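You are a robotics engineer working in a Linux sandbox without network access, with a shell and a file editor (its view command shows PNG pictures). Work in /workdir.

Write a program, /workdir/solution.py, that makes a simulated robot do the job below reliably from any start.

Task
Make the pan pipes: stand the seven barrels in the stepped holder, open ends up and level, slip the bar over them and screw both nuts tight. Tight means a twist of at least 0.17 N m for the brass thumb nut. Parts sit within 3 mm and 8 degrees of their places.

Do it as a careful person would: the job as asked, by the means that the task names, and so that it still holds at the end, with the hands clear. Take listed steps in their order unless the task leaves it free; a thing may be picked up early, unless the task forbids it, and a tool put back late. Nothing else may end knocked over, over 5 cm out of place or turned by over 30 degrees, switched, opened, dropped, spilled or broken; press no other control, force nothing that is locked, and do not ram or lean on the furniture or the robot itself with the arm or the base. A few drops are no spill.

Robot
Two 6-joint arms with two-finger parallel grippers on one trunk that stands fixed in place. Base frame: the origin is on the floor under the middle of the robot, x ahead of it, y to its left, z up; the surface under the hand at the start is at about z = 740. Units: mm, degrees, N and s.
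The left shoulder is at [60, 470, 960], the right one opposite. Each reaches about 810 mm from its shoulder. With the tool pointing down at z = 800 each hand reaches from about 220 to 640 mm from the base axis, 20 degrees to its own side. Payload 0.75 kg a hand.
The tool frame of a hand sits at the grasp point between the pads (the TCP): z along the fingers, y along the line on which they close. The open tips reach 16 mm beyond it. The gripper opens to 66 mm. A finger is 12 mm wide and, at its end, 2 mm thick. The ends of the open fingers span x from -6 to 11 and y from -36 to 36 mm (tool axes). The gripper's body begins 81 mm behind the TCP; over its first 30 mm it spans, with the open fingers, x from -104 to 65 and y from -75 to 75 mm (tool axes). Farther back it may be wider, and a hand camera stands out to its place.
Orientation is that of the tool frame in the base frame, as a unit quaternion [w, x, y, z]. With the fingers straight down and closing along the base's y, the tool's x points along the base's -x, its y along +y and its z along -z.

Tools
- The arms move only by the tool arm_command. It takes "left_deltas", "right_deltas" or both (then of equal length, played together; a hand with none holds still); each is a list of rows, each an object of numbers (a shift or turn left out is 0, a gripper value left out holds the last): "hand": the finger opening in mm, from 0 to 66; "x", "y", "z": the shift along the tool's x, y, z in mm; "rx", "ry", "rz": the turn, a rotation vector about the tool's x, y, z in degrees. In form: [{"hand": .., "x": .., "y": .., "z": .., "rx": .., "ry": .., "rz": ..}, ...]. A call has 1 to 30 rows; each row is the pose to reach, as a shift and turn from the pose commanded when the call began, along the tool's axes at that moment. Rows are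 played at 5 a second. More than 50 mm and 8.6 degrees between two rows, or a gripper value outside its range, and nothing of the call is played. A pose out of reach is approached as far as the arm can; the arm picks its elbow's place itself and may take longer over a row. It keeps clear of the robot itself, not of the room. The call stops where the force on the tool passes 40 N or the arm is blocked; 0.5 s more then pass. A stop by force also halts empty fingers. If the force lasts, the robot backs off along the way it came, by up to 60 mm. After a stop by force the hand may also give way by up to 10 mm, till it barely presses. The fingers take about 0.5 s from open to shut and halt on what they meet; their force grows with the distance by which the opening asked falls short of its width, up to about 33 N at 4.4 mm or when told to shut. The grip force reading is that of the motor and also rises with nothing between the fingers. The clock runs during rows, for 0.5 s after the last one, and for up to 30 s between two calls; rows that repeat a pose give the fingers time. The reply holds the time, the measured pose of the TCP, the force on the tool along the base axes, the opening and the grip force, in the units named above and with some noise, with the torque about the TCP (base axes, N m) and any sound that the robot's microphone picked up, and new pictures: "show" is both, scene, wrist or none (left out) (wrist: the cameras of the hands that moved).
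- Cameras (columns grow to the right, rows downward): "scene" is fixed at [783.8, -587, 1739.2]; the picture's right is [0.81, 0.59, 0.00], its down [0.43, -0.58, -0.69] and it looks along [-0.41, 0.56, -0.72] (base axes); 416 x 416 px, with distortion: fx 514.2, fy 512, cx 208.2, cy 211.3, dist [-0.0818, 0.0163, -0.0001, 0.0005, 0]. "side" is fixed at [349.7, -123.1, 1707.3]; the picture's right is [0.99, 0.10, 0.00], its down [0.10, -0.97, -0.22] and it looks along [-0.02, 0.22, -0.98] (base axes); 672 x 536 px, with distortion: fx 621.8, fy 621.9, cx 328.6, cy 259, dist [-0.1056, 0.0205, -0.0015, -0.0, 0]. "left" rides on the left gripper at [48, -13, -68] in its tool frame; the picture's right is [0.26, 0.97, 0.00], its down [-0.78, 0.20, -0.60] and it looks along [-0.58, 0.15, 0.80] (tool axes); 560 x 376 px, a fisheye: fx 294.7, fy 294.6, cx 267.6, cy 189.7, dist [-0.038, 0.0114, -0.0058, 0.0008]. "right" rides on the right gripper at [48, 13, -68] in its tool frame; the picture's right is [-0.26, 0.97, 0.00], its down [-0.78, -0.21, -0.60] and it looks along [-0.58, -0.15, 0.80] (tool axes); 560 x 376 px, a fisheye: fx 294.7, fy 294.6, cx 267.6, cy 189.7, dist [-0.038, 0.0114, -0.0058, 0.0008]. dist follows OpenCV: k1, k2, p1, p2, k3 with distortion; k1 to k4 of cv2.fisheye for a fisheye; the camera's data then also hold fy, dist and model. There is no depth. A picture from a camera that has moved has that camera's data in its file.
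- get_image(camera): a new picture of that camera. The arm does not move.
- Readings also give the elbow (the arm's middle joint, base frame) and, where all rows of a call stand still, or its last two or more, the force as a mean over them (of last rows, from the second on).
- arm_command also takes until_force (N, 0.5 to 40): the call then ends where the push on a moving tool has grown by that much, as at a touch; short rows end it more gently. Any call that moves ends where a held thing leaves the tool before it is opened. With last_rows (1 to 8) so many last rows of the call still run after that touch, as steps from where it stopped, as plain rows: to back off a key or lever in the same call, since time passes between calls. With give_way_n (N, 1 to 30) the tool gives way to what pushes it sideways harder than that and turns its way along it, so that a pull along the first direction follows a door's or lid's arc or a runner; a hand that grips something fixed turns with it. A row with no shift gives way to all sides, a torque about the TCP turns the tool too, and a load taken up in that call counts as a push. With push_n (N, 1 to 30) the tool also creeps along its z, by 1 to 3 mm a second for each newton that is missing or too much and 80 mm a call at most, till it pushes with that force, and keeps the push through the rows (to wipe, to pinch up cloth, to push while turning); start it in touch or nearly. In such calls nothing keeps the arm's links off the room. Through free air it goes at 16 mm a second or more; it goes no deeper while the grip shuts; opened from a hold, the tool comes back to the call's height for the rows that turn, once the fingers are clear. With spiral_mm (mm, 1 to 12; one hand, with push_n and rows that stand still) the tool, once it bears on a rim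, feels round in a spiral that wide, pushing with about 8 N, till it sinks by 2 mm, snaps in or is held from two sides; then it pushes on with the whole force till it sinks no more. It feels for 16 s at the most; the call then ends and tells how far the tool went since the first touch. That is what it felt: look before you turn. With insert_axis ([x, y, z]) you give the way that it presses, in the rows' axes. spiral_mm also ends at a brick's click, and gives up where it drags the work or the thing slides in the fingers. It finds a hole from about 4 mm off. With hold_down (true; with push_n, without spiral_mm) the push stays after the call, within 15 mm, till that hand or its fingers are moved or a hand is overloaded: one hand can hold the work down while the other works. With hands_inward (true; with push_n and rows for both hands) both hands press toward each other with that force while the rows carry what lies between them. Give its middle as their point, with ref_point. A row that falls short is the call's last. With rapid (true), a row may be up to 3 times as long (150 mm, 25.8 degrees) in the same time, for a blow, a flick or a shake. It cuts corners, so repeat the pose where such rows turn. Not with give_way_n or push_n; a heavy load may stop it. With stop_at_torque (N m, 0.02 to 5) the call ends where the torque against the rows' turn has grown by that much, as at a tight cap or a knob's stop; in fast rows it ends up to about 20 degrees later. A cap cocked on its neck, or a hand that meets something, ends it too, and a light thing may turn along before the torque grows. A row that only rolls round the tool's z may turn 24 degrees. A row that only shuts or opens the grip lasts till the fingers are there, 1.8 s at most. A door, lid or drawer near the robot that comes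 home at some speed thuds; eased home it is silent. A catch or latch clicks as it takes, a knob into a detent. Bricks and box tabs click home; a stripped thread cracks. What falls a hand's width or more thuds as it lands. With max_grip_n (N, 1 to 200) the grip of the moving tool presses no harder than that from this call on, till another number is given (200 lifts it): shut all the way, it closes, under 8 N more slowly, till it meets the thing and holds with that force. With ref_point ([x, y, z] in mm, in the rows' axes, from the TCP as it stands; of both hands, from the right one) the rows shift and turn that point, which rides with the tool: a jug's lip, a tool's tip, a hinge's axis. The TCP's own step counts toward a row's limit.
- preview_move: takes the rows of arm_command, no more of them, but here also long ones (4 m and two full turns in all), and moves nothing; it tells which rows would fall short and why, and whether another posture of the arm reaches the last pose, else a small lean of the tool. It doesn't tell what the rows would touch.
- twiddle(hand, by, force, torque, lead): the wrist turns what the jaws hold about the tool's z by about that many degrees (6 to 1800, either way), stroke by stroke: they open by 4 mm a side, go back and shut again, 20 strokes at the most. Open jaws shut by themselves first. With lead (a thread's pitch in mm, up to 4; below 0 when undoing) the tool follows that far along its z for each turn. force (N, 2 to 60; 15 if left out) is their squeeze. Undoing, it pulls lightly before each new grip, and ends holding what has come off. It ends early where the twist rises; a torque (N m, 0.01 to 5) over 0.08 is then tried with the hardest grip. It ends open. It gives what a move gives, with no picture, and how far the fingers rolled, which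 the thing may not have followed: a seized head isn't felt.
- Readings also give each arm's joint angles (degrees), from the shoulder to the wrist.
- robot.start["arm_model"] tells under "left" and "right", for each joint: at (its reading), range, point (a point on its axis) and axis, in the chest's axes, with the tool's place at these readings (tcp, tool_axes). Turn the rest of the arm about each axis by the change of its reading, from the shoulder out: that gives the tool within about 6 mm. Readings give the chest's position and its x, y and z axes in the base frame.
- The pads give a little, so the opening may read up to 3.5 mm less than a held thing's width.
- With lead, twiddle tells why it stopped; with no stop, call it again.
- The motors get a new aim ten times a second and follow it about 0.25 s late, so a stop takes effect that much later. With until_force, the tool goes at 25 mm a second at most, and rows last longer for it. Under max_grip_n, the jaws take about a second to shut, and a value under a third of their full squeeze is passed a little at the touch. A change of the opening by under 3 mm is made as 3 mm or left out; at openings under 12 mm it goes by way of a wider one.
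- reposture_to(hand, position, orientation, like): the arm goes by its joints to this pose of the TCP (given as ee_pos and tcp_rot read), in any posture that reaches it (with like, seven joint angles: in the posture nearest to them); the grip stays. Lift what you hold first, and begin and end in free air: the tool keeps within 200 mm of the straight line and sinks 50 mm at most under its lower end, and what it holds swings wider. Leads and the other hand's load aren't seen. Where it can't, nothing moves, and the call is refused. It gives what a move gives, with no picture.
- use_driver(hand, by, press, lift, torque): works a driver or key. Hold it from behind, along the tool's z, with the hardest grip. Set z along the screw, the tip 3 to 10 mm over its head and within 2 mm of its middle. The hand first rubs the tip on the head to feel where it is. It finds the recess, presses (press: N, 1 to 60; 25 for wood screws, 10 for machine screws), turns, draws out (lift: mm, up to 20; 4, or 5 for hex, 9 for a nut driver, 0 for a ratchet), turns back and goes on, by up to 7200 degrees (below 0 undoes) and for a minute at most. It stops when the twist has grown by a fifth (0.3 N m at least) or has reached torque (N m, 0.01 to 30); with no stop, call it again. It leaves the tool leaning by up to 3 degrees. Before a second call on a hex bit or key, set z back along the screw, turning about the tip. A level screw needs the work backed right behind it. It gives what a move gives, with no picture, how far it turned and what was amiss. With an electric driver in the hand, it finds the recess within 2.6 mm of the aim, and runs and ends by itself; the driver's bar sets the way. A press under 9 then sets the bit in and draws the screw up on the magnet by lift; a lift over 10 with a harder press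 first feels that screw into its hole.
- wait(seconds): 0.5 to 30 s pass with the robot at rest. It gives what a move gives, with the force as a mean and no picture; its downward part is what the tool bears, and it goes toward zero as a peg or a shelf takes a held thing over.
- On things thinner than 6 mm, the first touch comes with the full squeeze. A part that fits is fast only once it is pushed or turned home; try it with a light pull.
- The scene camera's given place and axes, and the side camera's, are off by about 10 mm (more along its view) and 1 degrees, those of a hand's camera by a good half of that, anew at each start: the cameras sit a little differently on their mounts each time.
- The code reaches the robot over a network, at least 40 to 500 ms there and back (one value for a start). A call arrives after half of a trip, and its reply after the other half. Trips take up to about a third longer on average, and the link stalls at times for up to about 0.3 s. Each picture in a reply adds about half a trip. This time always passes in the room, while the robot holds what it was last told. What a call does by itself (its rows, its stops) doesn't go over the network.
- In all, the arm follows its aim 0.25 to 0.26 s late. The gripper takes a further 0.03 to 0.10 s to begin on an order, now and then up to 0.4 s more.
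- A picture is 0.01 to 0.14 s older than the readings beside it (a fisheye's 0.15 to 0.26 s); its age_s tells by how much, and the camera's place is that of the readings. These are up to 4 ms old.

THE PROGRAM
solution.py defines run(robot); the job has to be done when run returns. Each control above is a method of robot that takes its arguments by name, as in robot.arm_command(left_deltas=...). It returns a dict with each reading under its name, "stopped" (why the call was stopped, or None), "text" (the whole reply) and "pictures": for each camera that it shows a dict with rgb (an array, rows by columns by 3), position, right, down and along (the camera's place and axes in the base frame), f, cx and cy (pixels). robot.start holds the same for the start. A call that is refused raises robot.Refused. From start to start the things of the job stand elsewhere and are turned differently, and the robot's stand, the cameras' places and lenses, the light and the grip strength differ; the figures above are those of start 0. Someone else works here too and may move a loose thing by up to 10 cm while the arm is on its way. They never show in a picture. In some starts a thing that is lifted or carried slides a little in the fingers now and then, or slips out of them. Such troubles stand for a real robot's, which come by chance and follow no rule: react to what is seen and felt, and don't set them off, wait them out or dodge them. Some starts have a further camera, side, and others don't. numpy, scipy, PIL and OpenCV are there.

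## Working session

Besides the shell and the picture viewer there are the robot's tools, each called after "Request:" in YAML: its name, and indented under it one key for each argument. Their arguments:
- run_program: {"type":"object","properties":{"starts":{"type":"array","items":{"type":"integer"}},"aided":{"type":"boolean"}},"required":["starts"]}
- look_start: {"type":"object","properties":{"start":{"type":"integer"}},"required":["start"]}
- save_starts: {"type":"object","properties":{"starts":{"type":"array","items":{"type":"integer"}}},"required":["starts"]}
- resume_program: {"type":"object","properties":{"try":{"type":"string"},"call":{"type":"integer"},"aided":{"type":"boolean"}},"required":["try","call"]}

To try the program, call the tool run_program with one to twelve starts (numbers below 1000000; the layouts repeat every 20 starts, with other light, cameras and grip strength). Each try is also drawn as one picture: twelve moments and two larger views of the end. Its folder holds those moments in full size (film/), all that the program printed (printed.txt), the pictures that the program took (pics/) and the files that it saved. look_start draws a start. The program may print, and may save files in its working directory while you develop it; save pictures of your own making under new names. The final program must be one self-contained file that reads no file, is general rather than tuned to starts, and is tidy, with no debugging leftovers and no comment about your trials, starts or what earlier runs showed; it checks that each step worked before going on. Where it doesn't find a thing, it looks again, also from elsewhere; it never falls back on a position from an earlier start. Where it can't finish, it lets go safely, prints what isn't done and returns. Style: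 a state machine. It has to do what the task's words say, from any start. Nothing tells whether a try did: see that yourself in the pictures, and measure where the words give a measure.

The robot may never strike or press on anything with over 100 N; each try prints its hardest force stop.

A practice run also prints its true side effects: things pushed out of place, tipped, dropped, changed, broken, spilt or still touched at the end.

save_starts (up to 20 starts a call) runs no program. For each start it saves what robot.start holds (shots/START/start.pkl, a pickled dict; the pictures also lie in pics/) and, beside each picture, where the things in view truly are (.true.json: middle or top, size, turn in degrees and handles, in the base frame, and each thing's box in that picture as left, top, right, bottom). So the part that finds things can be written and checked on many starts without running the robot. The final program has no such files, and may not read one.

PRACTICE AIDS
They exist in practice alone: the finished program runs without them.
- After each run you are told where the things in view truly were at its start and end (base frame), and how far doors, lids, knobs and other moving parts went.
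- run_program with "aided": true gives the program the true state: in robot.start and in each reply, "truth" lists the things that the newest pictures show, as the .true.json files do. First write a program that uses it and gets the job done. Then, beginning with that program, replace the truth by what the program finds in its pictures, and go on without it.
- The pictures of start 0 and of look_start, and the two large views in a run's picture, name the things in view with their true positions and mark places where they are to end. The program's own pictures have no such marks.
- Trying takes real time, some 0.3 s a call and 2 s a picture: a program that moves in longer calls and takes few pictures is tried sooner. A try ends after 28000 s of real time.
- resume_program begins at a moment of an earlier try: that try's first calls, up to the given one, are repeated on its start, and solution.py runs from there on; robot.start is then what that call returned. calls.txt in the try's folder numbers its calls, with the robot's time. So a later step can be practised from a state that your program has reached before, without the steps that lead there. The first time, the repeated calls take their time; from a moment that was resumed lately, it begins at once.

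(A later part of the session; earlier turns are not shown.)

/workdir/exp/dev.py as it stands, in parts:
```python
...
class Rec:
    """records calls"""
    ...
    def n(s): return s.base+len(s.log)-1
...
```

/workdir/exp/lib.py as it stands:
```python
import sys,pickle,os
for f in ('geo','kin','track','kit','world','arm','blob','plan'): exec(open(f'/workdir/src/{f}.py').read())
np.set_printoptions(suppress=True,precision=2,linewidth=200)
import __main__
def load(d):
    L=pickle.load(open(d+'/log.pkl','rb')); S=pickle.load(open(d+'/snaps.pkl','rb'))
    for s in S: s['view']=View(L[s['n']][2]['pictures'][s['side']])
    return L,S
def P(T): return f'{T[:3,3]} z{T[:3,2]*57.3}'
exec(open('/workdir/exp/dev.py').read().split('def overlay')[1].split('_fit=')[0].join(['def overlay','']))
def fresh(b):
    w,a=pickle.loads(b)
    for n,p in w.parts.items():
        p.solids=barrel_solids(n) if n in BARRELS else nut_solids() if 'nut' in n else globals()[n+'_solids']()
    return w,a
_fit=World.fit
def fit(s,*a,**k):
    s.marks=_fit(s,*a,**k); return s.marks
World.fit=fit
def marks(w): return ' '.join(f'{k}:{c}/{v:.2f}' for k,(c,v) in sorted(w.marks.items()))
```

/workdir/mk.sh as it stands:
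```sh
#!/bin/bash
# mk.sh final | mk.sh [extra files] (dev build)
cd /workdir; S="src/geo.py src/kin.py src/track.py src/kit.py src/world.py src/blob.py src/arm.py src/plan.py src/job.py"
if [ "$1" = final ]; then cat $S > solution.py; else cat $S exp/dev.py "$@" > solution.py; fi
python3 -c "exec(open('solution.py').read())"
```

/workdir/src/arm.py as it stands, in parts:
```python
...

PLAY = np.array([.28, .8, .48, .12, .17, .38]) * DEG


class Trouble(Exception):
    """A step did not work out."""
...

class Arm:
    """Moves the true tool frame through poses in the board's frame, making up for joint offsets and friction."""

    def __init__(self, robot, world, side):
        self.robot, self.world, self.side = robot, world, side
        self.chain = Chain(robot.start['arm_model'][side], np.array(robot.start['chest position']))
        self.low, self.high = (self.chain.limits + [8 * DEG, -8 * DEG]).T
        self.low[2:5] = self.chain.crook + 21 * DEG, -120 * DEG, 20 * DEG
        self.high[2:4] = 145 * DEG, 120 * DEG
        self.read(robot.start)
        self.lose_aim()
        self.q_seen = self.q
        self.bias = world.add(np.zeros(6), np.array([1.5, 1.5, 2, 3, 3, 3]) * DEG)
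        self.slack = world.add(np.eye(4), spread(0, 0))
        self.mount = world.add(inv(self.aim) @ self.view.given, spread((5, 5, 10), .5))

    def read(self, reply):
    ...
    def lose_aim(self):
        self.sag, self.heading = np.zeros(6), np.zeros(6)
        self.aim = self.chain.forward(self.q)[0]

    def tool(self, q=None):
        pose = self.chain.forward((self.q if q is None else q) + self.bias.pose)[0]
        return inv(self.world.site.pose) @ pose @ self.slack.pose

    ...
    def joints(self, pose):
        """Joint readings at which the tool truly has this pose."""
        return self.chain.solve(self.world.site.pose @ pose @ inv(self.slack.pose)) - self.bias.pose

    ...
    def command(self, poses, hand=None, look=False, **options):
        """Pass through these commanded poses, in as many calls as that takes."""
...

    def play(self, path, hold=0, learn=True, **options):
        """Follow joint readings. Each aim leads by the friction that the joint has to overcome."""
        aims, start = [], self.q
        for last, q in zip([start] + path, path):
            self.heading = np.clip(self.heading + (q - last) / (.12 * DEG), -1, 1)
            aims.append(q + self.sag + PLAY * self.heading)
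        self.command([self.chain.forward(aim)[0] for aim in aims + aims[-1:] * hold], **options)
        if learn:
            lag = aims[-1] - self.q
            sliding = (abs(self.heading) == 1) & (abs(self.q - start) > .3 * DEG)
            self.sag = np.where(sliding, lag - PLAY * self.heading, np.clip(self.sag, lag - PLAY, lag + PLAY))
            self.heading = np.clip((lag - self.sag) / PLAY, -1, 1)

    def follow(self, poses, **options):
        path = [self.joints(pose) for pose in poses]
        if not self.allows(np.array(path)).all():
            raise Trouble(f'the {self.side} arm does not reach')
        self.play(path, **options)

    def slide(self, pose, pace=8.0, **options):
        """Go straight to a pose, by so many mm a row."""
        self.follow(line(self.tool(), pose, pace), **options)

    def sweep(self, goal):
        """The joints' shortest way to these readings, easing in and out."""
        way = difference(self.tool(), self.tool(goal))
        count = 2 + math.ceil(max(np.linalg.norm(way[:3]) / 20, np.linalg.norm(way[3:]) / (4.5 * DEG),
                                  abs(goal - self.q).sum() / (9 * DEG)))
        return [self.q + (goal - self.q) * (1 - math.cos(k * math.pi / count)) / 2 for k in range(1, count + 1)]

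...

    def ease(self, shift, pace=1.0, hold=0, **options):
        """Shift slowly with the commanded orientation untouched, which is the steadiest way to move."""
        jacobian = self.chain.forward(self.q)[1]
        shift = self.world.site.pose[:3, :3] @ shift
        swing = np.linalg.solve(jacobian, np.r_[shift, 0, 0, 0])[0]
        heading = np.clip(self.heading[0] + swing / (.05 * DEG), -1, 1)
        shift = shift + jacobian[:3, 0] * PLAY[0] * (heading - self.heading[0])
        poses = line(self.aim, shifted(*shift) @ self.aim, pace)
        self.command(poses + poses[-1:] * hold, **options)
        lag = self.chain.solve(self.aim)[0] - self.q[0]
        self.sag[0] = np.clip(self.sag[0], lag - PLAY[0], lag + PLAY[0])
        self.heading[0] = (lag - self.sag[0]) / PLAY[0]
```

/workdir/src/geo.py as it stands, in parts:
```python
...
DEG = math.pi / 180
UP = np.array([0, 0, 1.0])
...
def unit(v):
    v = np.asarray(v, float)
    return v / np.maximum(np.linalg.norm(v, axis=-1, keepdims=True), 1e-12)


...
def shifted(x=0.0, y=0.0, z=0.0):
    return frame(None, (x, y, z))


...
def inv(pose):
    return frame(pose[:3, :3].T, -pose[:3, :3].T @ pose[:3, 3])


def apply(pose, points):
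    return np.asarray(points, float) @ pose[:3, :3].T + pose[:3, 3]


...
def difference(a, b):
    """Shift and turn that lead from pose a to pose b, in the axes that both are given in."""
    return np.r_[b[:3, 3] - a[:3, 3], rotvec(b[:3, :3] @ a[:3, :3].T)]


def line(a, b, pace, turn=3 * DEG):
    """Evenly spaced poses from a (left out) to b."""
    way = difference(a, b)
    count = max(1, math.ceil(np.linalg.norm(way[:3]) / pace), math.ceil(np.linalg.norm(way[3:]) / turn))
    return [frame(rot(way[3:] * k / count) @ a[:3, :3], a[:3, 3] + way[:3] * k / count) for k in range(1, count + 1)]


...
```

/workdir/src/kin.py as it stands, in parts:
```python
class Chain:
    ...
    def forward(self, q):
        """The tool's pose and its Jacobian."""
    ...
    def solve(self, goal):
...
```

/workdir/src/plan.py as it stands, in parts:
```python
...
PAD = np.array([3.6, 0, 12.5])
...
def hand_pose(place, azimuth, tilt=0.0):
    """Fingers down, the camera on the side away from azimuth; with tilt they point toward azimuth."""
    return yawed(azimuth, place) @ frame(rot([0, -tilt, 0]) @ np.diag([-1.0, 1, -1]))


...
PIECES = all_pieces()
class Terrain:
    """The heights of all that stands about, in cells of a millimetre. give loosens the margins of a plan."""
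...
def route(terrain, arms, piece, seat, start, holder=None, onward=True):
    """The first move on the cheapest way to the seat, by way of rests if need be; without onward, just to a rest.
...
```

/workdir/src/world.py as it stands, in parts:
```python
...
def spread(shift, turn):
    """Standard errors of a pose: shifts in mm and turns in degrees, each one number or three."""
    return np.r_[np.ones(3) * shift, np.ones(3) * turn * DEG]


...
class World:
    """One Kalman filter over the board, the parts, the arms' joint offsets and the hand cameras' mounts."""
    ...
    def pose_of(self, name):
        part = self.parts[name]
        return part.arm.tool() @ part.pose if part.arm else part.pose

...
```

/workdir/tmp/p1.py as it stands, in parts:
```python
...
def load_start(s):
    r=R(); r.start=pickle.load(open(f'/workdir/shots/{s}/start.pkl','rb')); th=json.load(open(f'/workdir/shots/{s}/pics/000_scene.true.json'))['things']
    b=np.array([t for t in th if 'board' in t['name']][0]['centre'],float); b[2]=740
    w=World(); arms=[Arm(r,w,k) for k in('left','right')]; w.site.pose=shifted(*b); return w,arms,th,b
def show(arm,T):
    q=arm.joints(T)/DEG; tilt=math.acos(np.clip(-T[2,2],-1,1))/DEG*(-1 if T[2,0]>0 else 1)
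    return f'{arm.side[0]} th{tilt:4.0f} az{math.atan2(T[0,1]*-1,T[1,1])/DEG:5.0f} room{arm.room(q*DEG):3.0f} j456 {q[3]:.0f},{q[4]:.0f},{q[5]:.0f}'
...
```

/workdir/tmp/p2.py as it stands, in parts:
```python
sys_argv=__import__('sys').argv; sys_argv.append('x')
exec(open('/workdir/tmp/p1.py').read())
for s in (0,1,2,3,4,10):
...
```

```bash
cd /workdir && python3 - <<'E'
import pickle,numpy as np
np.set_printoptions(suppress=True,precision=2,linewidth=250,sign=' ',floatmode='fixed')
S=pickle.load(open('runs/021_start3/stairs.pkl','rb'))
tags=list(dict.fromkeys(s['tag'] for s in S))
for t in tags:
    if t[0] not in 'AB': continue
    idx=[i for i,s in enumerate(S) if s['tag']==t]
    dq=np.degrees([S[i]['q']-S[i-1]['q'] for i in idx]); da=np.degrees(S[idx[1]]['aim']-S[idx[0]]['aim'])
    print(t,'per step',da)
    for j in ((0,3,4) if 'roll' in t else (1,2,4)): print('  j',j+1,dq[:,j])
E
```

```text
A roll 0.1 per step [ 0.04  0.00 -0.00 -0.10  0.00  0.04]
  j 1 [ 0.00  0.01 -0.00  0.00 -0.00 -0.06  0.03  0.01  0.03  0.00  0.00  0.02 -0.03  0.02  0.13  0.01 -0.00  0.04  0.03  0.01  0.01  0.18  0.01  0.01  0.01]
  j 4 [-0.00  0.00  0.00 -0.00  0.00 -0.39 -0.10  0.00  0.01 -0.00  0.00 -0.01 -0.49  0.00 -0.00  0.00  0.00 -0.44 -0.10  0.00  0.00 -0.49  0.00  0.00 -0.11]
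  j 5 [ 0.09  0.01 -0.01  0.02 -0.00 -0.47 -0.01  0.00 -0.12 -0.00 -0.04  0.03 -0.08 -0.26  0.02  0.00 -0.00  0.83 -0.01 -0.00  0.00 -0.20  0.00 -0.00  0.01]
A roll 0.3 per step [ 0.11  0.01 -0.00 -0.30  0.01  0.11]
  j 1 [ 0.01  0.23  0.01  0.28  0.03  0.13  0.01  0.27  0.03  0.18  0.01  0.13]
  j 4 [ 0.00 -0.48 -0.10 -0.79 -0.02 -0.54  0.00 -0.48 -0.15 -0.53  0.00 -0.48]
  j 5 [ 0.00 -0.54  0.05  0.26 -0.03  0.00  0.00  0.02  0.21  0.10  0.01  0.06]
A roll 0.7 per step [ 0.26  0.03 -0.00 -0.70  0.03  0.26]
  j 1 [ 0.31  0.24  0.32  0.29  0.11  0.30  0.14  0.50]
  j 4 [-0.53 -0.82 -0.58 -0.81 -0.53 -0.80 -0.59 -0.78]
  j 5 [-0.02 -0.34 -0.10  0.26  0.22 -0.06 -0.22  0.40]
A roll 1.1 per step [ 0.39  0.10 -0.01 -1.09  0.10  0.39]
  j 1 [ 0.43  0.19  0.42  0.33  0.57  0.28]
  j 4 [-1.24 -0.91 -1.17 -0.96 -1.35 -1.00]
  j 5 [ 0.34  0.07  0.41 -0.73  0.08  0.84]
A x 0.15 per step [-0.00 -0.04  0.07  0.00 -0.03 -0.00]
  j 2 [-0.04 -0.01 -0.02 -0.04 -0.01 -0.01 -0.01 -0.03 -0.03 -0.03 -0.01  0.00 -0.03 -0.04 -0.02 -0.04 -0.01 -0.01 -0.02 -0.03 -0.02 -0.01 -0.04  0.01 -0.02 -0.01 -0.04 -0.07 -0.03 -0.03]
  j 3 [ 0.06 -0.02 -0.01  0.04 -0.00  0.01  0.01  0.05  0.04  0.01 -0.01 -0.06 -0.01  0.02  0.10  0.16 -0.00  0.01  0.30  0.05  0.00 -0.00  0.04 -0.01 -0.01  0.01  0.02  0.20  0.05  0.02]
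  j 5 [-0.02  0.07  0.01 -0.10  0.00  0.01  0.01 -0.03 -0.01  0.23 -0.04  0.05  0.02 -0.00 -0.15 -0.05  0.00  0.01 -0.26 -0.03  0.02  0.00 -0.03 -0.01  0.01  0.01 -0.00 -0.05 -0.03 -0.01]
A x 0.4 per step [-0.00 -0.11  0.18  0.00 -0.08 -0.00]
  j 2 [-0.01 -0.02 -0.09 -0.01 -0.21 -0.27 -0.01 -0.08 -0.31 -0.03 -0.02 -0.03 -0.22 -0.01 -0.28 -0.01]
  j 3 [ 0.01  0.11  0.06  0.01  0.44  0.65 -0.00  0.14  0.32  0.06  0.00  0.03  0.56  0.01  0.49  0.01]
  j 5 [ 0.01 -0.08 -0.02  0.01 -0.18 -0.44  0.01 -0.07  0.01 -0.02  0.02 -0.00 -0.33  0.01 -0.22  0.01]
A x 1.3 per step [-0.00 -0.32  0.56  0.00 -0.24 -0.00]
  j 2 [-0.35 -0.32 -0.30 -0.41 -0.30 -0.34 -0.40 -0.33]
  j 3 [ 0.61  0.30  0.50  0.82  0.56  0.54  0.69  0.45]
  j 5 [-0.26 -0.02 -0.21 -0.38 -0.31 -0.16 -0.30 -0.12]
A z 0.3 per step [ 0.00  0.00  0.05  0.00 -0.05 -0.00]
  j 2 [-0.02  0.08  0.01  0.02  0.01  0.01  0.00  0.01  0.04  0.01  0.07  0.01  0.01  0.00  0.02  0.02  0.01 -0.02  0.01  0.01  0.03  0.00  0.04 -0.03  0.01  0.01  0.01  0.01  0.01 -0.01]
  j 3 [ 0.07 -0.00  0.00  0.01  0.00  0.04  0.16  0.02 -0.03  0.00 -0.00  0.00  0.00  0.02  0.01  0.01  0.00  0.47  0.00  0.00 -0.02  0.01  0.03  0.16  0.02  0.02  0.16  0.00  0.02  0.09]
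  j 5 [-0.03  0.02 -0.00 -0.01 -0.00 -0.02 -0.15 -0.00 -0.00 -0.00  0.03 -0.00 -0.21 -0.06 -0.01 -0.01 -0.07 -0.32 -0.00 -0.00  0.01 -0.11  0.02 -0.12 -0.00 -0.00 -0.18 -0.00 -0.00 -0.20]
B roll 0.1 per step [ 0.04  0.00 -0.00 -0.10  0.00  0.04]
  j 1 [-0.00 -0.02  0.02 -0.01  0.00 -0.00 -0.00 -0.00  0.02  0.01  0.01 -0.00  0.04  0.01  0.01 -0.00  0.18 -0.01  0.01  0.01  0.02  0.04  0.07 -0.00  0.01]
  j 4 [ 0.00  0.05 -0.07 -0.05 -0.03  0.00 -0.47  0.03 -0.05  0.00  0.00 -0.48 -0.01  0.00  0.00  0.00 -0.53 -0.00  0.00  0.00 -0.06 -0.32 -0.13  0.00  0.00]
  j 5 [-0.00 -0.01 -0.08  0.05  0.21  0.00  0.05 -0.04  0.04 -0.00 -0.00 -0.13 -0.00  0.00 -0.03 -0.00 -0.23 -0.02  0.01 -0.03  0.00  0.01 -0.17 -0.00  0.01]
B roll 0.3 per step [ 0.11  0.01 -0.00 -0.30  0.01  0.11]
  j 1 [ 0.13  0.14  0.21  0.02  0.11  0.02  0.18  0.13  0.01  0.28 -0.01  0.17]
  j 4 [-0.51 -0.12 -0.50 -0.05 -0.45 -0.04 -0.39 -0.57 -0.01 -0.53  0.02 -0.53]
  j 5 [-0.02  0.36  0.02  0.02 -0.02  0.00  0.01 -0.28  0.00 -0.07  0.13  0.37]
B x 0.15 per step [-0.00 -0.04  0.07  0.00 -0.03 -0.00]
  j 2 [-0.04 -0.02 -0.01 -0.03 -0.10 -0.20 -0.01  0.00 -0.13  0.02 -0.02 -0.05 -0.02 -0.01 -0.04 -0.03 -0.01 -0.04 -0.05 -0.03 -0.01 -0.01 -0.05 -0.02 -0.02 -0.12  0.00 -0.16 -0.01 -0.01]
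  j 3 [ 0.06 -0.01  0.01  0.02  0.33  0.15  0.01 -0.02  0.28 -0.05 -0.01  0.04 -0.01 -0.00  0.09  0.29  0.01  0.06  0.14  0.05  0.01 -0.00  0.03 -0.00  0.01  0.28  0.00  0.19  0.01  0.01]
  j 5 [-0.02  0.01  0.01 -0.01 -0.19 -0.01  0.01  0.06 -0.19  0.14  0.01 -0.03  0.01  0.00 -0.25 -0.14  0.01 -0.02 -0.02 -0.03  0.01  0.13  0.01 -0.00 -0.09 -0.13  0.00 -0.03  0.01  0.01]
B x 0.4 per step [-0.00 -0.11  0.18  0.00 -0.08 -0.00]
  j 2 [-0.16 -0.01 -0.00 -0.09 -0.04 -0.16 -0.01 -0.21 -0.11 -0.30 -0.07 -0.11 -0.22 -0.02 -0.07 -0.21]
  j 3 [ 0.37  0.01 -0.01  0.25  0.09  0.32  0.01  0.28  0.26  0.55  0.09  0.18  0.33 -0.01  0.09  0.35]
  j 5 [-0.23  0.01 -0.00 -0.12 -0.01 -0.23  0.01 -0.15 -0.09 -0.30 -0.03 -0.10 -0.08  0.01 -0.02 -0.08]
B z 0.3 per step [ 0.00  0.00  0.05  0.00 -0.05 -0.00]
  j 2 [ 0.05  0.01  0.02  0.01  0.06  0.17  0.20  0.03  0.02  0.01  0.01 -0.06  0.03  0.03 -0.01  0.01  0.01 -0.00  0.01  0.04  0.00 -0.01  0.01 -0.00  0.01  0.02  0.01 -0.01  0.01  0.01]
  j 3 [-0.01  0.01  0.01  0.00  0.01 -0.05 -0.17 -0.04 -0.06 -0.01  0.13  0.20 -0.03 -0.02  0.03 -0.01  0.00  0.02  0.02 -0.02  0.01  0.26  0.02  0.08  0.03  0.01  0.00  0.13  0.42  0.00]
  j 5 [-0.00 -0.07 -0.01 -0.00  0.03  0.04  0.01  0.01  0.03 -0.01 -0.30 -0.21  0.09  0.12 -0.12 -0.01 -0.00 -0.18 -0.07  0.00  0.00 -0.24 -0.00 -0.10 -0.06 -0.01 -0.00 -0.19 -0.25 -0.00]
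```

```bash
cd /workdir && cat > tmp/f3.py <<'E'
exec(open('/workdir/exp/lib.py').read())
np.set_printoptions(suppress=True,precision=2,linewidth=250,sign=' ',floatmode='fixed')
L=pickle.load(open('runs/021_start3/log.pkl','rb'))
class R: start=L[0][2]
a=Arm(R,World(),'left')
S=pickle.load(open('runs/021_start3/stairs.pkl','rb'))
for s in S:
    if s['tag'].startswith('A roll'):
        d=difference(s['T'],a.chain.forward(s['q'])[0]); print(s['tag'],d[:3],d[3:]/DEG,'lag',(s['aim']-s['q'])/DEG)
E
python3 tmp/f3.py; tail -5 runs/021_start3/calls.txt
```

```text
A roll 0.1 [-0.59 -1.89 -1.48] [-0.58  0.67  0.18] lag [ 0.01 -0.53  0.66 -0.58 -0.80 -0.17]
A roll 0.1 [-0.49 -1.98 -1.44] [-0.68  0.66  0.18] lag [ 0.04 -0.54  0.70 -0.69 -0.81 -0.14]
A roll 0.1 [-0.42 -1.98 -1.44] [-0.78  0.65  0.18] lag [ 0.08 -0.55  0.71 -0.79 -0.81 -0.10]
A roll 0.1 [-0.29 -1.98 -1.42] [-0.88  0.64  0.18] lag [ 0.12 -0.58  0.77 -0.89 -0.83 -0.06]
A roll 0.1 [-0.23 -1.98 -1.34] [-0.98  0.62  0.18] lag [ 0.15 -0.58  0.79 -0.99 -0.83 -0.03]
A roll 0.1 [ 1.05 -0.05 -1.77] [-0.70  0.24  0.21] lag [ 0.25 -0.57  0.69 -0.70 -0.35  0.04]
A roll 0.1 [ 1.06 -0.01 -1.95] [-0.70  0.25  0.19] lag [ 0.26 -0.58  0.68 -0.70 -0.35  0.06]
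A roll 0.1 [ 1.00 -0.10 -2.04] [-0.80  0.27  0.19] lag [ 0.29 -0.58  0.66 -0.80 -0.35  0.10]
A roll 0.1 [ 0.53 -0.38 -3.48] [-0.91  0.42  0.18] lag [ 0.30 -0.60  0.41 -0.91 -0.23  0.12]
A roll 0.1 [ 0.47 -0.38 -3.66] [-1.01  0.44  0.18] lag [ 0.33 -0.61  0.40 -1.01 -0.23  0.16]
A roll 0.1 [ 0.41 -0.38 -3.77] [-1.11  0.44  0.18] lag [ 0.37 -0.59  0.34 -1.11 -0.19  0.20]
A roll 0.1 [ 0.47 -0.52 -3.75] [-1.19  0.45  0.17] lag [ 0.39 -0.61  0.39 -1.19 -0.22  0.22]
A roll 0.1 [ 0.67  1.45 -3.64] [-0.81  0.37  0.29] lag [ 0.45 -0.59  0.37 -0.81 -0.14  0.17]
A roll 0.1 [ 1.46  1.27 -3.84] [-0.91  0.14  0.28] lag [ 0.47 -0.59  0.33 -0.91  0.12  0.19]
A roll 0.1 [ 1.33  0.06 -3.74] [-1.01  0.16  0.21] lag [ 0.38 -0.56  0.31 -1.01  0.10  0.17]
A roll 0.1 [ 1.33 -0.03 -3.74] [-1.11  0.16  0.20] lag [ 0.41 -0.56  0.31 -1.11  0.10  0.21]
A roll 0.1 [ 1.33 -0.03 -3.83] [-1.21  0.17  0.20] lag [ 0.45 -0.57  0.31 -1.21  0.11  0.24]
A roll 0.1 [ 0.08  1.14 -2.24] [-0.87  0.62  0.30] lag [ 0.45 -0.67  0.78 -0.88 -0.72  0.16]
A roll 0.1 [ 0.14  1.17 -2.24] [-0.88  0.60  0.29] lag [ 0.45 -0.67  0.79 -0.88 -0.71  0.18]
A roll 0.1 [ 0.35  1.08 -2.09] [-0.98  0.56  0.28] lag [ 0.48 -0.69  0.85 -0.98 -0.71  0.21]
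A roll 0.1 [ 0.35  0.99 -2.09] [-1.08  0.56  0.28] lag [ 0.51 -0.69  0.85 -1.08 -0.71  0.25]
A roll 0.1 [ 1.24  0.96 -1.96] [-0.69  0.32  0.07] lag [ 0.36 -0.70  0.90 -0.70 -0.51  0.31]
A roll 0.1 [ 1.24  0.87 -1.96] [-0.80  0.32  0.07] lag [ 0.39 -0.70  0.90 -0.80 -0.51  0.34]
A roll 0.1 [ 1.24  0.78 -2.05] [-0.90  0.33  0.06] lag [ 0.42 -0.71  0.90 -0.90 -0.50  0.37]
A roll 0.1 [ 1.28  1.09 -2.09] [-0.89  0.34  0.06] lag [ 0.45 -0.73  0.93 -0.90 -0.51  0.41]
A roll 0.3 [ 1.28  1.00 -2.09] [-1.20  0.34  0.06] lag [ 0.55 -0.72  0.93 -1.20 -0.51  0.51]
A roll 0.3 [ 1.58  0.50 -4.59] [-1.02  0.26  0.08] lag [ 0.43 -0.73  0.47 -1.02  0.03  0.35]
A roll 0.3 [ 1.37  0.81 -4.63] [-1.21  0.32  0.08] lag [ 0.54 -0.72  0.46 -1.22 -0.01  0.46]
A roll 0.3 [ 0.55  0.92 -4.19] [-0.71  0.51  0.16] lag [ 0.37 -0.69  0.47 -0.72 -0.26  0.22]
A roll 0.3 [ 0.48  0.75 -4.21] [-0.99  0.50  0.20] lag [ 0.45 -0.66  0.42 -1.00 -0.22  0.27]
A roll 0.3 [ 0.48  1.35 -4.21] [-0.76  0.50  0.23] lag [ 0.43 -0.66  0.41 -0.77 -0.22  0.22]
A roll 0.3 [ 0.48  1.26 -4.21] [-1.06  0.50  0.23] lag [ 0.53 -0.65  0.41 -1.07 -0.21  0.32]
A roll 0.3 [ 0.52  0.36 -4.17] [-0.87  0.51 -0.02] lag [ 0.37 -0.66  0.43 -0.89 -0.22  0.41]
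A roll 0.3 [-0.26  0.59 -4.36] [-1.02  0.73  0.08] lag [ 0.44 -0.66  0.41 -1.03 -0.42  0.40]
A roll 0.3 [-0.26  0.77 -4.03] [-0.78  0.73  0.21] lag [ 0.38 -0.68  0.49 -0.80 -0.51  0.22]
A roll 0.3 [-0.32  0.68 -4.03] [-1.08  0.75  0.21] lag [ 0.48 -0.66  0.48 -1.10 -0.50  0.32]
A roll 0.3 [-0.26  1.08 -3.55] [-0.90  0.71  0.24] lag [ 0.46 -0.65  0.54 -0.92 -0.55  0.27]
A roll 0.7 [-0.16  0.01 -3.50] [-1.07  0.69 -0.02] lag [ 0.40 -0.62  0.52 -1.10 -0.49  0.49]
A roll 0.7 [ 0.66  0.56 -3.84] [-0.96  0.40  0.09] lag [ 0.42 -0.58  0.39 -0.97 -0.12  0.36]
A roll 0.7 [ 0.83 -0.41 -4.26] [-1.08  0.33  0.18] lag [ 0.36 -0.57  0.31 -1.09  0.01  0.19]
A roll 0.7 [-0.57 -0.26 -4.43] [-0.95  0.65  0.16] lag [ 0.33 -0.48  0.12 -0.98 -0.20  0.21]
A roll 0.7 [-0.63  0.54 -3.42] [-1.11  0.65  0.28] lag [ 0.47 -0.46  0.29 -1.15 -0.37  0.27]
A roll 0.7 [-0.31  0.45 -3.04] [-1.02  0.51  0.27] lag [ 0.43 -0.41  0.26 -1.04 -0.27  0.22]
A roll 0.7 [ 0.73  1.10 -2.67] [-1.15  0.21  0.21] lag [ 0.54 -0.38  0.31 -1.15  0.00  0.35]
A roll 0.7 [-0.57 -0.88 -2.33] [-1.04  0.50  0.21] lag [ 0.29 -0.33  0.27 -1.07 -0.35  0.16]
A roll 1.1 [-0.15 -0.71 -1.17] [-0.89  0.47  0.17] lag [ 0.26 -0.41  0.65 -0.92 -0.60  0.23]
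A roll 1.1 [-0.18  0.58 -1.03] [-1.08  0.48  0.18] lag [ 0.46 -0.37  0.63 -1.10 -0.57  0.43]
A roll 1.1 [ 0.29  0.54 -1.21] [-0.98  0.64  0.07] lag [ 0.43 -0.65  1.11 -1.02 -0.88  0.60]
A roll 1.1 [ 1.48  0.59 -3.17] [-1.14  0.18  0.19] lag [ 0.49 -0.56  0.61 -1.14 -0.03  0.33]
A roll 1.1 [ 1.46 -0.23 -2.20] [-0.88  0.03  0.19] lag [ 0.30 -0.44  0.54 -0.87  0.00  0.13]
A roll 1.1 [-0.18  0.63 -1.33] [-0.91  0.60  0.20] lag [ 0.41 -0.48  0.81 -0.95 -0.71  0.46]
256 261.6 s arm_command
257 262.6 s arm_command
258 263.5 s arm_command
259 264.5 s arm_command
260 265.4 s arm_command
```

```bash
cd /workdir && cp -r src old/src_019 && cat tmp/p1.py && python3 - <<'E'
import re
s=open('/workdir/src/arm.py').read()
s=s.replace('''PLAY = np.array([.28, .8, .48, .12, .17, .38]) * DEG


class Trouble''','''RANDOM = np.random.default_rng(0)


class Trouble''')
s=s.replace('''class Arm:
''','''class Friction:
    """Many guesses at each joint's dead band: it stands still while its lag behind its aim is within sag +- play."""

    GUESSES = 400
    NOISE = np.array([.05, .1, .15, .08, .12, .1]) * DEG

    def __init__(self):
        self.play = np.array([.28, .75, .45, .15, .2, .3]) * DEG * RANDOM.lognormal(0, .15, (self.GUESSES, 6))
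        self.forget()

    def forget(self):
        self.sag = RANDOM.normal(0, 6 * self.NOISE, self.play.shape)

    def motion(self, lag, count=GUESSES):
        """How far the joints move, by each guess, when they are given this lag."""
        return lag - np.clip(lag, (self.sag - self.play)[:count], (self.sag + self.play)[:count])

    def learn(self, lag, motion, drift):
        self.sag += RANDOM.normal(0, drift * self.NOISE, self.sag.shape)
        self.play *= RANDOM.lognormal(0, .01, self.play.shape)
        odds = (1 + ((self.motion(lag) - motion) / self.NOISE) ** 2 / 4) ** -2.5
        picks = np.stack([RANDOM.choice(self.GUESSES, self.GUESSES, p=p) for p in (odds / odds.sum(0)).T], 1)
        self.sag, self.play = np.take_along_axis(self.sag, picks, 0), np.take_along_axis(self.play, picks, 0)


class Arm:
''')
s=s.replace('''        self.read(robot.start)
''','''        self.friction = Friction()
        self.read(robot.start)
''')
s=s.replace('''        self.sag, self.heading = np.zeros(6), np.zeros(6)
''','''        self.friction.forget()
''')
a=s.index('    def play(self'); b=s.index('    def follow(')
s=s[:a]+'''    def play(self, path, hold=0, **options):
        """Follow joint readings. Each aim leads by the friction that the joint has to overcome."""
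        sag, play = self.friction.sag.mean(0), self.friction.play.mean(0)
        heading, aims, start = np.clip((self.chain.solve(self.aim) - self.q - sag) / play, -1, 1), [], self.q
        for last, q in zip([start] + path, path):
            heading = np.clip(heading + (q - last) / (.12 * DEG), -1, 1)
            aims.append(q + sag + play * heading)
        self.command([self.chain.forward(aim)[0] for aim in aims + aims[-1:] * hold], **options)
        self.friction.learn(aims[-1] - self.q, 0, 2.5)

'''+s[b:]
a=s.index('    def ease(self')
s=s[:a]+'''    def ease(self, point, shift, pace=1.5, hold=0, **options):
        """Shift a point that rides with the tool, slowly and with the commanded orientation untouched.

        That is the steadiest way to move. Of many trial commands, the one is sent that does best against friction.
        """
        site, start = self.world.site.pose, self.q
        pose, jacobian = self.chain.forward(start + self.bias.pose)
        effect = jacobian[:3] + np.cross(jacobian[3:].T, apply(site, point) - pose[:3, 3]).T
        steer, lag = np.linalg.inv(self.chain.forward(start)[1])[:, :3], self.chain.solve(self.aim) - start
        best = wanted = site[:3, :3] @ shift
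        for size in (6, 3, 1.5, .7, .3):
            trials = best + np.vstack([np.zeros(3), RANDOM.normal(0, size, (300, 3))])
            misses = self.friction.motion(lag + (trials @ steer.T)[:, None], 40) @ effect.T - wanted
            best = trials[((misses ** 2 @ (1, 1, .15)).mean(1) + .003 * ((trials - wanted) ** 2).sum(1)).argmin()]
        self.expected = site[:3, :3].T @ (self.friction.motion(lag + steer @ best) @ effect.T).mean(0)
        poses = line(self.aim, shifted(*best) @ self.aim, pace)
        self.command(poses + poses[-1:] * hold, **options)
        self.friction.learn(self.chain.solve(self.aim) - start, self.q - start, .4)
'''
open('/workdir/src/arm.py','w').write(s)
E
```

```text
exec(open('/workdir/exp/lib.py').read())
import json,time
class R: pass
def load_start(s):
    r=R(); r.start=pickle.load(open(f'/workdir/shots/{s}/start.pkl','rb')); th=json.load(open(f'/workdir/shots/{s}/pics/000_scene.true.json'))['things']
    b=np.array([t for t in th if 'board' in t['name']][0]['centre'],float); b[2]=740
    w=World(); arms=[Arm(r,w,k) for k in('left','right')]; w.site.pose=shifted(*b); return w,arms,th,b
def show(arm,T):
    q=arm.joints(T)/DEG; tilt=math.acos(np.clip(-T[2,2],-1,1))/DEG*(-1 if T[2,0]>0 else 1)
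    return f'{arm.side[0]} th{tilt:4.0f} az{math.atan2(T[0,1]*-1,T[1,1])/DEG:5.0f} room{arm.room(q*DEG):3.0f} j456 {q[3]:.0f},{q[4]:.0f},{q[5]:.0f}'
if __name__=='__main__' and len(sys.argv)<2:
  for s in (0,1,2,3,4,10):
    w,arms,th,b=load_start(s); print('start',s,b)
    for t in th:
        if 'nut' in t['name']:
            c=np.array(t['centre'])-b; n='left nut' if c[1]>0 else 'right nut'; w.put(w.parts[n],shifted(c[0],c[1],c[2]-7),spread(1,1))
    for name,piece in PIECES.items():
        t=time.time(); ter=Terrain(w,name); seat=w.pose_of('holder')@piece.seat
        try: arm,g,put=route(ter,arms,piece,w.pose_of(name),seat)
        except Trouble as e: print(name,e); continue
        P0=w.pose_of(name); B=Berth(ter,[arm],piece,put.pose,put.kind,g[None])
        print(f'  {name:9s} {time.time()-t:.2f}s',show(arm,P0@g),'->',put.kind,show(arm,put.pose@B.ways[0,0]@g),'drop %.0f'%B.ways[0,0][2,3],'tip %.0f'%apply(g,PAD)[2], '%.1f'%B.costs[0,0])
        w.parts[name].pose=seat
```

```bash
cd /workdir && cat > tmp/p3.py <<'E'
import sys; sys.argv=['x','y']
exec(open('/workdir/tmp/p1.py').read())
out=[]
for s in (0,1,2,3,4,10):
    w,arms,th,b=load_start(s); print('start',s,b)
    for t in th:
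        if 'nut' in t['name']:
            c=np.array(t['centre'])-b; n='left nut' if c[1]>0 else 'right nut'; w.put(w.parts[n],shifted(c[0],c[1],c[2]-7),spread(1,1))
    for name,piece in PIECES.items():
        t=time.time(); ter=Terrain(w,name); seat=w.pose_of('holder')@piece.seat
        try: arm,g,put,way=route(ter,arms,piece,seat,w.pose_of(name))
        except Trouble as e: print(name,e); continue
        P0=w.pose_of(name)
        _,_,put,way=route(Terrain(w,name,1.5),arms,piece,seat,inv(g),arm)
        T=put.pose@way@g
        print(f'  {name:9s} {time.time()-t:.2f}s',show(arm,P0@g),'->',put.final,show(arm,T),'drop %.0f'%way[2,3],'tip %.0f'%apply(g,PAD)[2],(arm.joints(T)/DEG).round()[:3])
        out.append(dict(side=arm.side,name=name,tool=w.site.pose@shifted(z=piece.lead_in-way[2,3])@T,tip=inv(g)[:3,3],rim=(put.pose[2,3]+piece.lead_in)))
        w.parts[name].pose=seat
pickle.dump(out,open('/workdir/tmp/gates.pkl','wb'))
E
python3 tmp/p3.py
```

```text
start 0 [398.  95. 740.]
  red       0.10s l th   0 az   -0 room 35 j456 0,62,28 -> True l th   0 az   -0 room 27 j456 0,70,40 drop 2 tip 94 [40. 35. 75.]
  orange    0.08s l th -30 az  105 room 11 j456 13,45,154 -> True l th -30 az   90 room 27 j456 36,47,99 drop 2 tip 82 [31. 28. 94.]
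  yellow    0.07s l th -40 az  105 room 12 j456 32,33,131 -> True l th -40 az   90 room 25 j456 52,45,85 drop 2 tip 72 [30. 29. 96.]
  green     0.07s l th   0 az   -0 room 35 j456 0,55,21 -> True l th   0 az   90 room 20 j456 0,75,134 drop 2 tip 66 [44. 42. 63.]
  blue      0.07s l th   0 az   -0 room 27 j456 0,47,41 -> True l th   0 az   90 room 18 j456 0,77,135 drop 2 tip 57 [45. 44. 58.]
  purple    0.06s l th -10 az -150 room 21 j456 -14,41,-106 -> True l th -10 az   90 room 20 j456 8,67,131 drop 2 tip 49 [44. 42. 64.]
  pink      0.07s r th -30 az  -75 room 21 j456 37,53,82 -> True r th -30 az -105 room 16 j456 18,47,145 drop 2 tip 42 [49. 46. 61.]
  bar       0.04s l th   0 az  -90 room 20 j456 -0,56,-36 -> True l th   0 az  -90 room 19 j456 -0,75,-45 drop 0 tip 4 [45. 43. 62.]
  left nut  0.06s l th   0 az   -0 room 23 j456 0,51,22 -> True l th   0 az   -0 room 31 j456 0,68,37 drop 0 tip 5 [37. 31. 82.]
  right nut 0.06s r th -20 az   90 room 24 j456 -12,62,-26 -> True r th -20 az -165 room 15 j456 -15,63,-134 drop 0 tip 5 [56. 47. 55.]
start 1 [398.  45. 740.]
  red       0.07s l th   0 az   -0 room 30 j456 0,65,33 -> True l th   0 az  165 room 16 j456 -0,75,-151 drop 2 tip 94 [45. 41. 64.]
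  orange    0.07s r th -40 az  -75 room 32 j456 53,52,67 -> True r th -40 az -105 room 14 j456 27,36,138 drop 2 tip 83 [50. 48. 63.]
  yellow    0.07s r th -30 az  -75 room 23 j456 35,57,86 -> True r th -30 az -105 room 13 j456 16,49,148 drop 2 tip 71 [50. 49. 55.]
  green     0.07s l th -10 az -150 room 29 j456 -12,49,-111 -> True l th -10 az   90 room 18 j456 8,69,133 drop 2 tip 66 [45. 44. 59.]
  blue      0.07s l th -10 az -150 room 28 j456 -13,48,-89 -> True l th -10 az   90 room 15 j456 7,72,135 drop 2 tip 57 [46. 47. 54.]
  purple    0.07s l th -20 az -150 room 23 j456 -29,43,-84 -> True l th -20 az   90 room 17 j456 16,61,129 drop 2 tip 49 [45. 45. 61.]
  pink      0.06s r th -20 az  -75 room 25 j456 25,53,88 -> True r th -20 az -105 room 19 j456 11,56,147 drop 2 tip 42 [47. 43. 64.]
  bar       0.04s l th  -5 az   90 room 17 j456 3,55,144 -> True l th  -5 az   90 room 14 j456 4,75,136 drop 0 tip 4 [46. 48. 54.]
  left nut  0.06s l th   0 az   -0 room 18 j456 0,56,28 -> True l th   0 az   -0 room 25 j456 0,72,41 drop 0 tip 5 [41. 37. 71.]
  right nut 0.06s r th -10 az   -0 room 30 j456 8,51,33 -> True r th -10 az  -75 room 16 j456 9,75,118 drop 0 tip 5 [45. 46. 54.]
start 2 [448.  45. 740.]
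  red       0.06s l th -10 az -150 room 26 j456 -10,64,-111 -> True l th -10 az  165 room 16 j456 -5,66,-151 drop 2 tip 94 [43. 43. 62.]
  orange    0.06s r th -50 az  135 room 15 j456 -49,80,-58 -> True r th -50 az -105 room 10 j456 46,32,118 drop 2 tip 83 [45. 52. 58.]
  yellow    0.06s r th -40 az  165 room 19 j456 -49,51,-85 -> True r th -40 az -105 room  9 j456 28,42,134 drop 2 tip 72 [45. 53. 52.]
  green     0.07s l th -20 az -150 room 28 j456 -24,48,-103 -> True l th -20 az   90 room 14 j456 17,66,124 drop 2 tip 66 [39. 48. 54.]
  blue      0.06s l th -30 az -150 room 32 j456 -39,52,-68 -> True l th -30 az   90 room 15 j456 28,57,116 drop 2 tip 58 [38. 47. 59.]
  purple    0.06s l th -30 az -150 room 25 j456 -43,45,-75 -> True l th -30 az   90 room 12 j456 27,59,118 drop 2 tip 50 [39. 50. 54.]
  pink      0.05s r th -30 az  -75 room 17 j456 35,60,79 -> True r th -30 az -105 room 16 j456 21,49,136 drop 2 tip 42 [42. 46. 62.]
  bar       0.04s l th -15 az   90 room 16 j456 13,48,131 -> True l th -15 az   90 room 11 j456 12,71,127 drop 0 tip 4 [40. 51. 48.]
  left nut  0.06s l th   0 az   -0 room 25 j456 0,45,34 -> True l th   0 az   -0 room 16 j456 0,80,38 drop 0 tip 5 [38. 46. 54.]
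  right nut 0.06s r th -10 az  -75 room 20 j456 13,51,86 -> True r th -10 az -165 room  9 j456 -5,77,-148 drop 0 tip 5 [47. 53. 42.]
start 3 [348.  45. 740.]
  red       0.08s l th   0 az   -0 room 37 j456 0,60,37 -> True l th   0 az   -0 room 27 j456 0,70,48 drop 2 tip 94 [48. 35. 75.]
  orange    0.08s r th  30 az   -0 room 19 j456 -43,39,92 -> True r th  30 az   75 room 16 j456 13,46,-26 drop 2 tip 82 [56. 46. 60.]
  yellow    0.08s r th -20 az  -75 room 30 j456 24,52,99 -> True r th -20 az -105 room  9 j456 8,59,158 drop 2 tip 71 [56. 48. 54.]
  green     0.07s l th   0 az   -0 room 32 j456 0,52,30 -> True l th   0 az   90 room 20 j456 0,76,142 drop 2 tip 66 [52. 42. 62.]
  blue      0.08s l th   0 az   -0 room 27 j456 0,47,52 -> True l th   0 az   90 room 16 j456 0,78,143 drop 2 tip 57 [53. 46. 56.]
  purple    0.08s l th -10 az -150 room 22 j456 -15,42,-94 -> True l th -10 az   90 room 20 j456 7,67,139 drop 2 tip 49 [52. 42. 63.]
  pink      0.07s r th -10 az  -75 room 29 j456 13,49,103 -> True r th -10 az  -75 room 17 j456 9,71,124 drop 2 tip 42 [51. 45. 58.]
  bar       0.04s l th   0 az  -90 room 18 j456 -0,58,-28 -> True l th   0 az  -90 room 18 j456 -0,76,-38 drop 0 tip 4 [52. 44. 60.]
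  left nut  0.06s l th   0 az  -45 room 15 j456 -0,35,-1 -> True l th   0 az  -45 room 32 j456 -0,67,0 drop 0 tip 5 [45. 30. 83.]
  right nut 0.07s r th   0 az   45 room 10 j456 0,30,-1 -> True r th   0 az   45 room 18 j456 0,78,7 drop 0 tip 5 [52. 44. 58.]
start 4 [398. 145. 740.]
  red       0.08s l th   0 az   -0 room 38 j456 0,59,22 -> True l th   0 az   -0 room 32 j456 0,66,35 drop 2 tip 94 [35. 30. 85.]
  orange    0.07s l th  20 az  -60 room 15 j456 2,54,-4 -> True l th  20 az   75 room 25 j456 -18,80,124 drop 2 tip 82 [44. 37. 73.]
  yellow    0.06s l th -20 az  150 room 11 j456 -9,56,-153 -> True l th -20 az -105 room 21 j456 -17,83,-55 drop 2 tip 71 [46. 41. 67.]
  green     0.07s l th   0 az   -0 room 33 j456 0,53,15 -> True l th   0 az   90 room 27 j456 0,69,130 drop 2 tip 66 [40. 35. 76.]
  blue      0.08s l th   0 az   -0 room 24 j456 0,44,35 -> True l th   0 az   90 room 25 j456 0,71,131 drop 2 tip 57 [41. 37. 72.]
  purple    0.08s l th   0 az   -0 room 25 j456 0,45,22 -> True l th   0 az   90 room 23 j456 0,73,133 drop 2 tip 49 [43. 39. 68.]
  pink      0.06s r th -40 az  -75 room 15 j456 49,55,77 -> True r th -40 az -105 room 12 j456 25,38,141 drop 2 tip 43 [51. 50. 57.]
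  bar       0.03s l th   0 az  -90 room 26 j456 -0,50,-40 -> True l th   0 az  -90 room 26 j456 -0,69,-49 drop 0 tip 4 [41. 36. 75.]
  left nut  0.06s l th -10 az  -75 room 18 j456 -11,40,-36 -> True l th -10 az -150 room 38 j456 -11,58,-108 drop 0 tip 5 [36. 23. 96.]
  right nut 0.06s r th  30 az  105 room 19 j456 49,39,-112 -> True r th  30 az   45 room 15 j456 -7,46,14 drop 0 tip 7 [56. 47. 58.]
start 10 [348.  95. 740.]
  red       0.08s l th   0 az   -0 room 37 j456 0,57,31 -> True l th   0 az   -0 room 33 j456 0,65,44 drop 2 tip 94 [44. 29. 87.]
  orange    0.08s l th  30 az  -75 room 16 j456 11,40,-21 -> True l th  30 az  -90 room 22 j456 37,42,-80 drop 2 tip 82 [ 36.  22. 104.]
  yellow    0.08s l th  30 az  -45 room 14 j456 -11,40,21 -> True l th  30 az  -90 room 22 j456 36,42,-77 drop 2 tip 71 [ 38.  24. 101.]
  green     0.08s l th   0 az   -0 room 30 j456 0,50,24 -> True l th   0 az   90 room 28 j456 0,69,138 drop 2 tip 66 [48. 34. 76.]
  blue      0.08s l th   0 az   -0 room 23 j456 0,44,47 -> True l th   0 az   90 room 25 j456 0,71,139 drop 2 tip 57 [49. 37. 72.]
  purple    0.08s l th   0 az   -0 room 23 j456 0,43,32 -> True l th   0 az   90 room 22 j456 0,73,141 drop 2 tip 49 [51. 40. 67.]
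  pink      0.08s r th  20 az  -75 room 16 j456 -16,77,132 -> True r th  20 az   75 room 16 j456 8,58,-23 drop 2 tip 42 [55. 46. 58.]
  bar       0.04s l th   0 az  -90 room 24 j456 -0,52,-31 -> True l th   0 az  -90 room 26 j456 -0,69,-41 drop 0 tip 4 [49. 36. 75.]
  left nut  0.07s l th -10 az  -75 room 16 j456 -8,40,-24 -> True l th -10 az -150 room 39 j456 -11,59,-98 drop 0 tip 5 [46. 22. 98.]
  right nut 0.06s r th -10 az -165 room 13 j456 -6,49,-152 -> True r th -10 az -165 room 16 j456 -7,72,-135 drop 0 tip 5 [58. 46. 55.]
```

```bash
cd /workdir && cat > exp/f4.py <<'E'

def run(robot):
    robot=Rec(robot); w=World(); arms={s:Arm(robot,w,s) for s in('left','right')}; out=[]
    w.site.pose=np.eye(4)
    G=pickle.load(open('/workdir/tmp/gates.pkl','rb')); rng=np.random.default_rng(int(abs(robot.start['left_ee_pos'][0])*10))
    G=[G[i] for i in rng.choice(len(G),12,replace=False)]; G.sort(key=lambda g:g['side'])
    try:
        def park(a): a.play(a.sweep(a.joints(hand_pose(a.chain.shoulder+(300,0,100),0))))
        park(arms['right']); a=arms['left']
        for g in G:
            if a.side!=g['side']: park(a); a=arms[g['side']]
            T=shifted(z=35)@g['tool']; goal=apply(T,g['tip']); h=max(35,141-g['rim'])
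            out_dir=unit((goal-a.chain.shoulder)*(1,1,0)); tan=np.cross(UP,out_dir); B=np.array([out_dir,tan,UP])
            try: a.play(a.sweep(a.joints(shifted(z=h+25)@T))); a.slide(shifted(z=h+8)@T,4,hold=1)
            except Trouble as e: print(e); continue
            tip=lambda: apply(a.tool(),g['tip']); rec=[]
            gap=tip()-goal; rec.append((B@gap,B@gap))
            while gap[2]>-9 and len(rec)<25:
                z=gap[2]-np.clip(gap[2]*.4,2.5,9) if gap[2]>-3 else gap[2]-7
                want=UP*z+out_dir*.06*max(z-3,0)
                a.ease(tip(),want-gap); exp=gap+a.expected; gap=tip()-goal; rec.append((B@gap,B@exp))
            print(g['side'],g['name'],(a.q/DEG).round(),' '.join('(%.1f %.1f %.0f)'%tuple(r[0]) for r in rec))
            out.append(dict(g=g,rec=np.array(rec),n=robot.n(),q=a.q)); a.slide(shifted(z=40)@a.tool(),10)
        print('play',arms['left'].friction.play.mean(0)/DEG*10,arms['right'].friction.play.mean(0)/DEG*10)
    except Exception: print(traceback.format_exc())
    pickle.dump(out,open('funnel.pkl','wb')); pickle.dump(robot.log,open('log.pkl','wb'))
E
./mk.sh exp/f4.py
```

```text
(no output)
```

Request:
run_program:
  starts: [3,5]

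```text
start 3: the program ran to its end; ended at 29 s after 7 calls; force stops 0; side effects: none; picture: runs/022_start3/film.png
truly, at the start (base frame, mm): red felt pen barrel middle [408.0, 205.0, 806.0], turned -90.0 degrees; orange felt pen barrel middle [348.0, -145.0, 800.0], turned -90.0 degrees; yellow felt pen barrel middle [408.0, -115.0, 794.0], turned -90.0 degrees; green felt pen barrel middle [408.0, 265.0, 792.0], turned -90.0 degrees; blue felt pen barrel middle [288.0, 175.0, 788.0], turned -90.0 degrees; purple felt pen barrel middle [348.0, 235.0, 784.0], turned -90.0 degrees; pink felt pen barrel middle [408.0, -175.0, 780.0], turned -90.0 degrees; slotted brown bar middle [298.0, 25.0, 763.0], turned -90.0 degrees; brass thumb nut middle [300.0, 236.0, 758.0], turned -54.0 degrees; brass thumb nut middle [285.0, -249.0, 747.0], turned 85.0 degrees; stepped pipe holder middle [393.0, 45.0, 806.0], turned -90.0 degrees; pan pipes kit board middle [348.0, 45.0, 758.0], turned -90.0 degrees
truly, at the end (base frame, mm): red felt pen barrel middle [408.0, 205.0, 806.0], turned -90.0 degrees; orange felt pen barrel middle [348.0, -145.0, 800.0], turned -90.0 degrees; yellow felt pen barrel middle [408.0, -115.0, 794.0], turned -90.0 degrees; green felt pen barrel middle [408.0, 265.0, 792.0], turned -90.0 degrees; blue felt pen barrel middle [288.0, 175.0, 788.0], turned -90.0 degrees; purple felt pen barrel middle [348.0, 235.0, 784.0], turned -90.0 degrees; pink felt pen barrel middle [408.0, -175.0, 780.0], turned -90.0 degrees; slotted brown bar middle [298.0, 25.0, 763.0], turned -90.0 degrees; brass thumb nut middle [300.0, 236.0, 758.0], turned -54.0 degrees; brass thumb nut middle [285.0, -249.0, 747.0], turned 85.0 degrees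; stepped pipe holder middle [393.0, 45.0, 806.0], turned -90.0 degrees; pan pipes kit board middle [348.0, 45.0, 758.0], turned -90.0 degrees; orange t-shirt middle [644.0, -444.0, 776.0], its own corners (two of the hem, then the upper outer ends) [[648.0, -523.0, 745.0], [640.0, -451.0, 745.0], [742.0, -394.0, 745.0], [567.0, -499.0, 745.0]], the middle of its top edge [667.0, -360.0, 749.0], 20% lying open; white washing tub middle [653.0, -447.0, 780.0], turned 0.0 degrees
the left arm does not reach
the left arm does not reach
Traceback (most recent call last):
  File "solution.py", line 1665, in run
    a.ease(tip(),want-gap); exp=gap+a.expected; gap=tip()-goal; rec.append((B@gap,B@exp))
    ~~~~~~^^^^^^^^^^^^^^^^
  File "solution.py", line 1608, in ease
    _ease(s,*a,**k); job=JOB[0]
                         ~~~^^^
IndexError: list index out of range

start 5: the program ran to its end; ended at 17 s after 4 calls; force stops 0; side effects: none; picture: runs/022_start5/film.png
truly, at the start (base frame, mm): red felt pen barrel middle [408.0, 205.0, 806.0], turned -90.0 degrees; orange felt pen barrel middle [348.0, -145.0, 800.0], turned -90.0 degrees; yellow felt pen barrel middle [408.0, -115.0, 794.0], turned -90.0 degrees; green felt pen barrel middle [408.0, 265.0, 792.0], turned -90.0 degrees; blue felt pen barrel middle [288.0, 175.0, 788.0], turned -90.0 degrees; purple felt pen barrel middle [348.0, 235.0, 784.0], turned -90.0 degrees; pink felt pen barrel middle [408.0, -175.0, 780.0], turned -90.0 degrees; slotted brown bar middle [298.0, 25.0, 763.0], turned -90.0 degrees; brass thumb nut middle [291.0, 245.0, 758.0], turned -12.0 degrees; brass thumb nut middle [308.0, -203.0, 758.0], turned 36.0 degrees; stepped pipe holder middle [393.0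, 45.0, 806.0], turned -90.0 degrees; pan pipes kit board middle [348.0, 45.0, 758.0], turned -90.0 degrees
truly, at the end (base frame, mm): red felt pen barrel middle [408.0, 205.0, 806.0], turned -90.0 degrees; orange felt pen barrel middle [348.0, -145.0, 800.0], turned -90.0 degrees; yellow felt pen barrel middle [408.0, -115.0, 794.0], turned -90.0 degrees; green felt pen barrel middle [408.0, 265.0, 792.0], turned -90.0 degrees; blue felt pen barrel middle [288.0, 175.0, 788.0], turned -90.0 degrees; purple felt pen barrel middle [348.0, 235.0, 784.0], turned -90.0 degrees; pink felt pen barrel middle [408.0, -175.0, 780.0], turned -90.0 degrees; slotted brown bar middle [298.0, 25.0, 763.0], turned -90.0 degrees; brass thumb nut middle [291.0, 245.0, 758.0], turned -12.0 degrees; brass thumb nut middle [308.0, -203.0, 758.0], turned 36.0 degrees; stepped pipe holder middle [393.0, 45.0, 806.0], turned -90.0 degrees; pan pipes kit board middle [348.0, 45.0, 758.0], turned -90.0 degrees; orange t-shirt middle [644.0, -444.0, 776.0], its own corners (two of the hem, then the upper outer ends) [[648.0, -523.0, 745.0], [640.0, -451.0, 745.0], [742.0, -395.0, 745.0], [567.0, -499.0, 745.0]], the middle of its top edge [667.0, -360.0, 749.0], 20% lying open; white washing tub middle [653.0, -447.0, 780.0], turned 0.0 degrees
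Traceback (most recent call last):
  File "solution.py", line 1665, in run
    a.ease(tip(),want-gap); exp=gap+a.expected; gap=tip()-goal; rec.append((B@gap,B@exp))
    ~~~~~~^^^^^^^^^^^^^^^^
  File "solution.py", line 1608, in ease
    _ease(s,*a,**k); job=JOB[0]
                         ~~~^^^
IndexError: list index out of range
```

```bash
cd /workdir && sed -i 's/_ease(s,\*a,\*\*k); job=JOB\[0\]/_ease(s,*a,**k)\n    if not JOB: return\n    job=JOB[0]/' exp/dev.py && sed -i 's/T=shifted(z=35)@/T=shifted(z=22)@/; s/shifted(z=h+25)@T))); a.slide(shifted(z=h+8)@T,4,hold=1)/shifted(z=h+12)@T))); a.slide(shifted(z=h+4)@T,3,hold=1)/' exp/f4.py && ./mk.sh exp/f4.py
```

```text
(no output)
```

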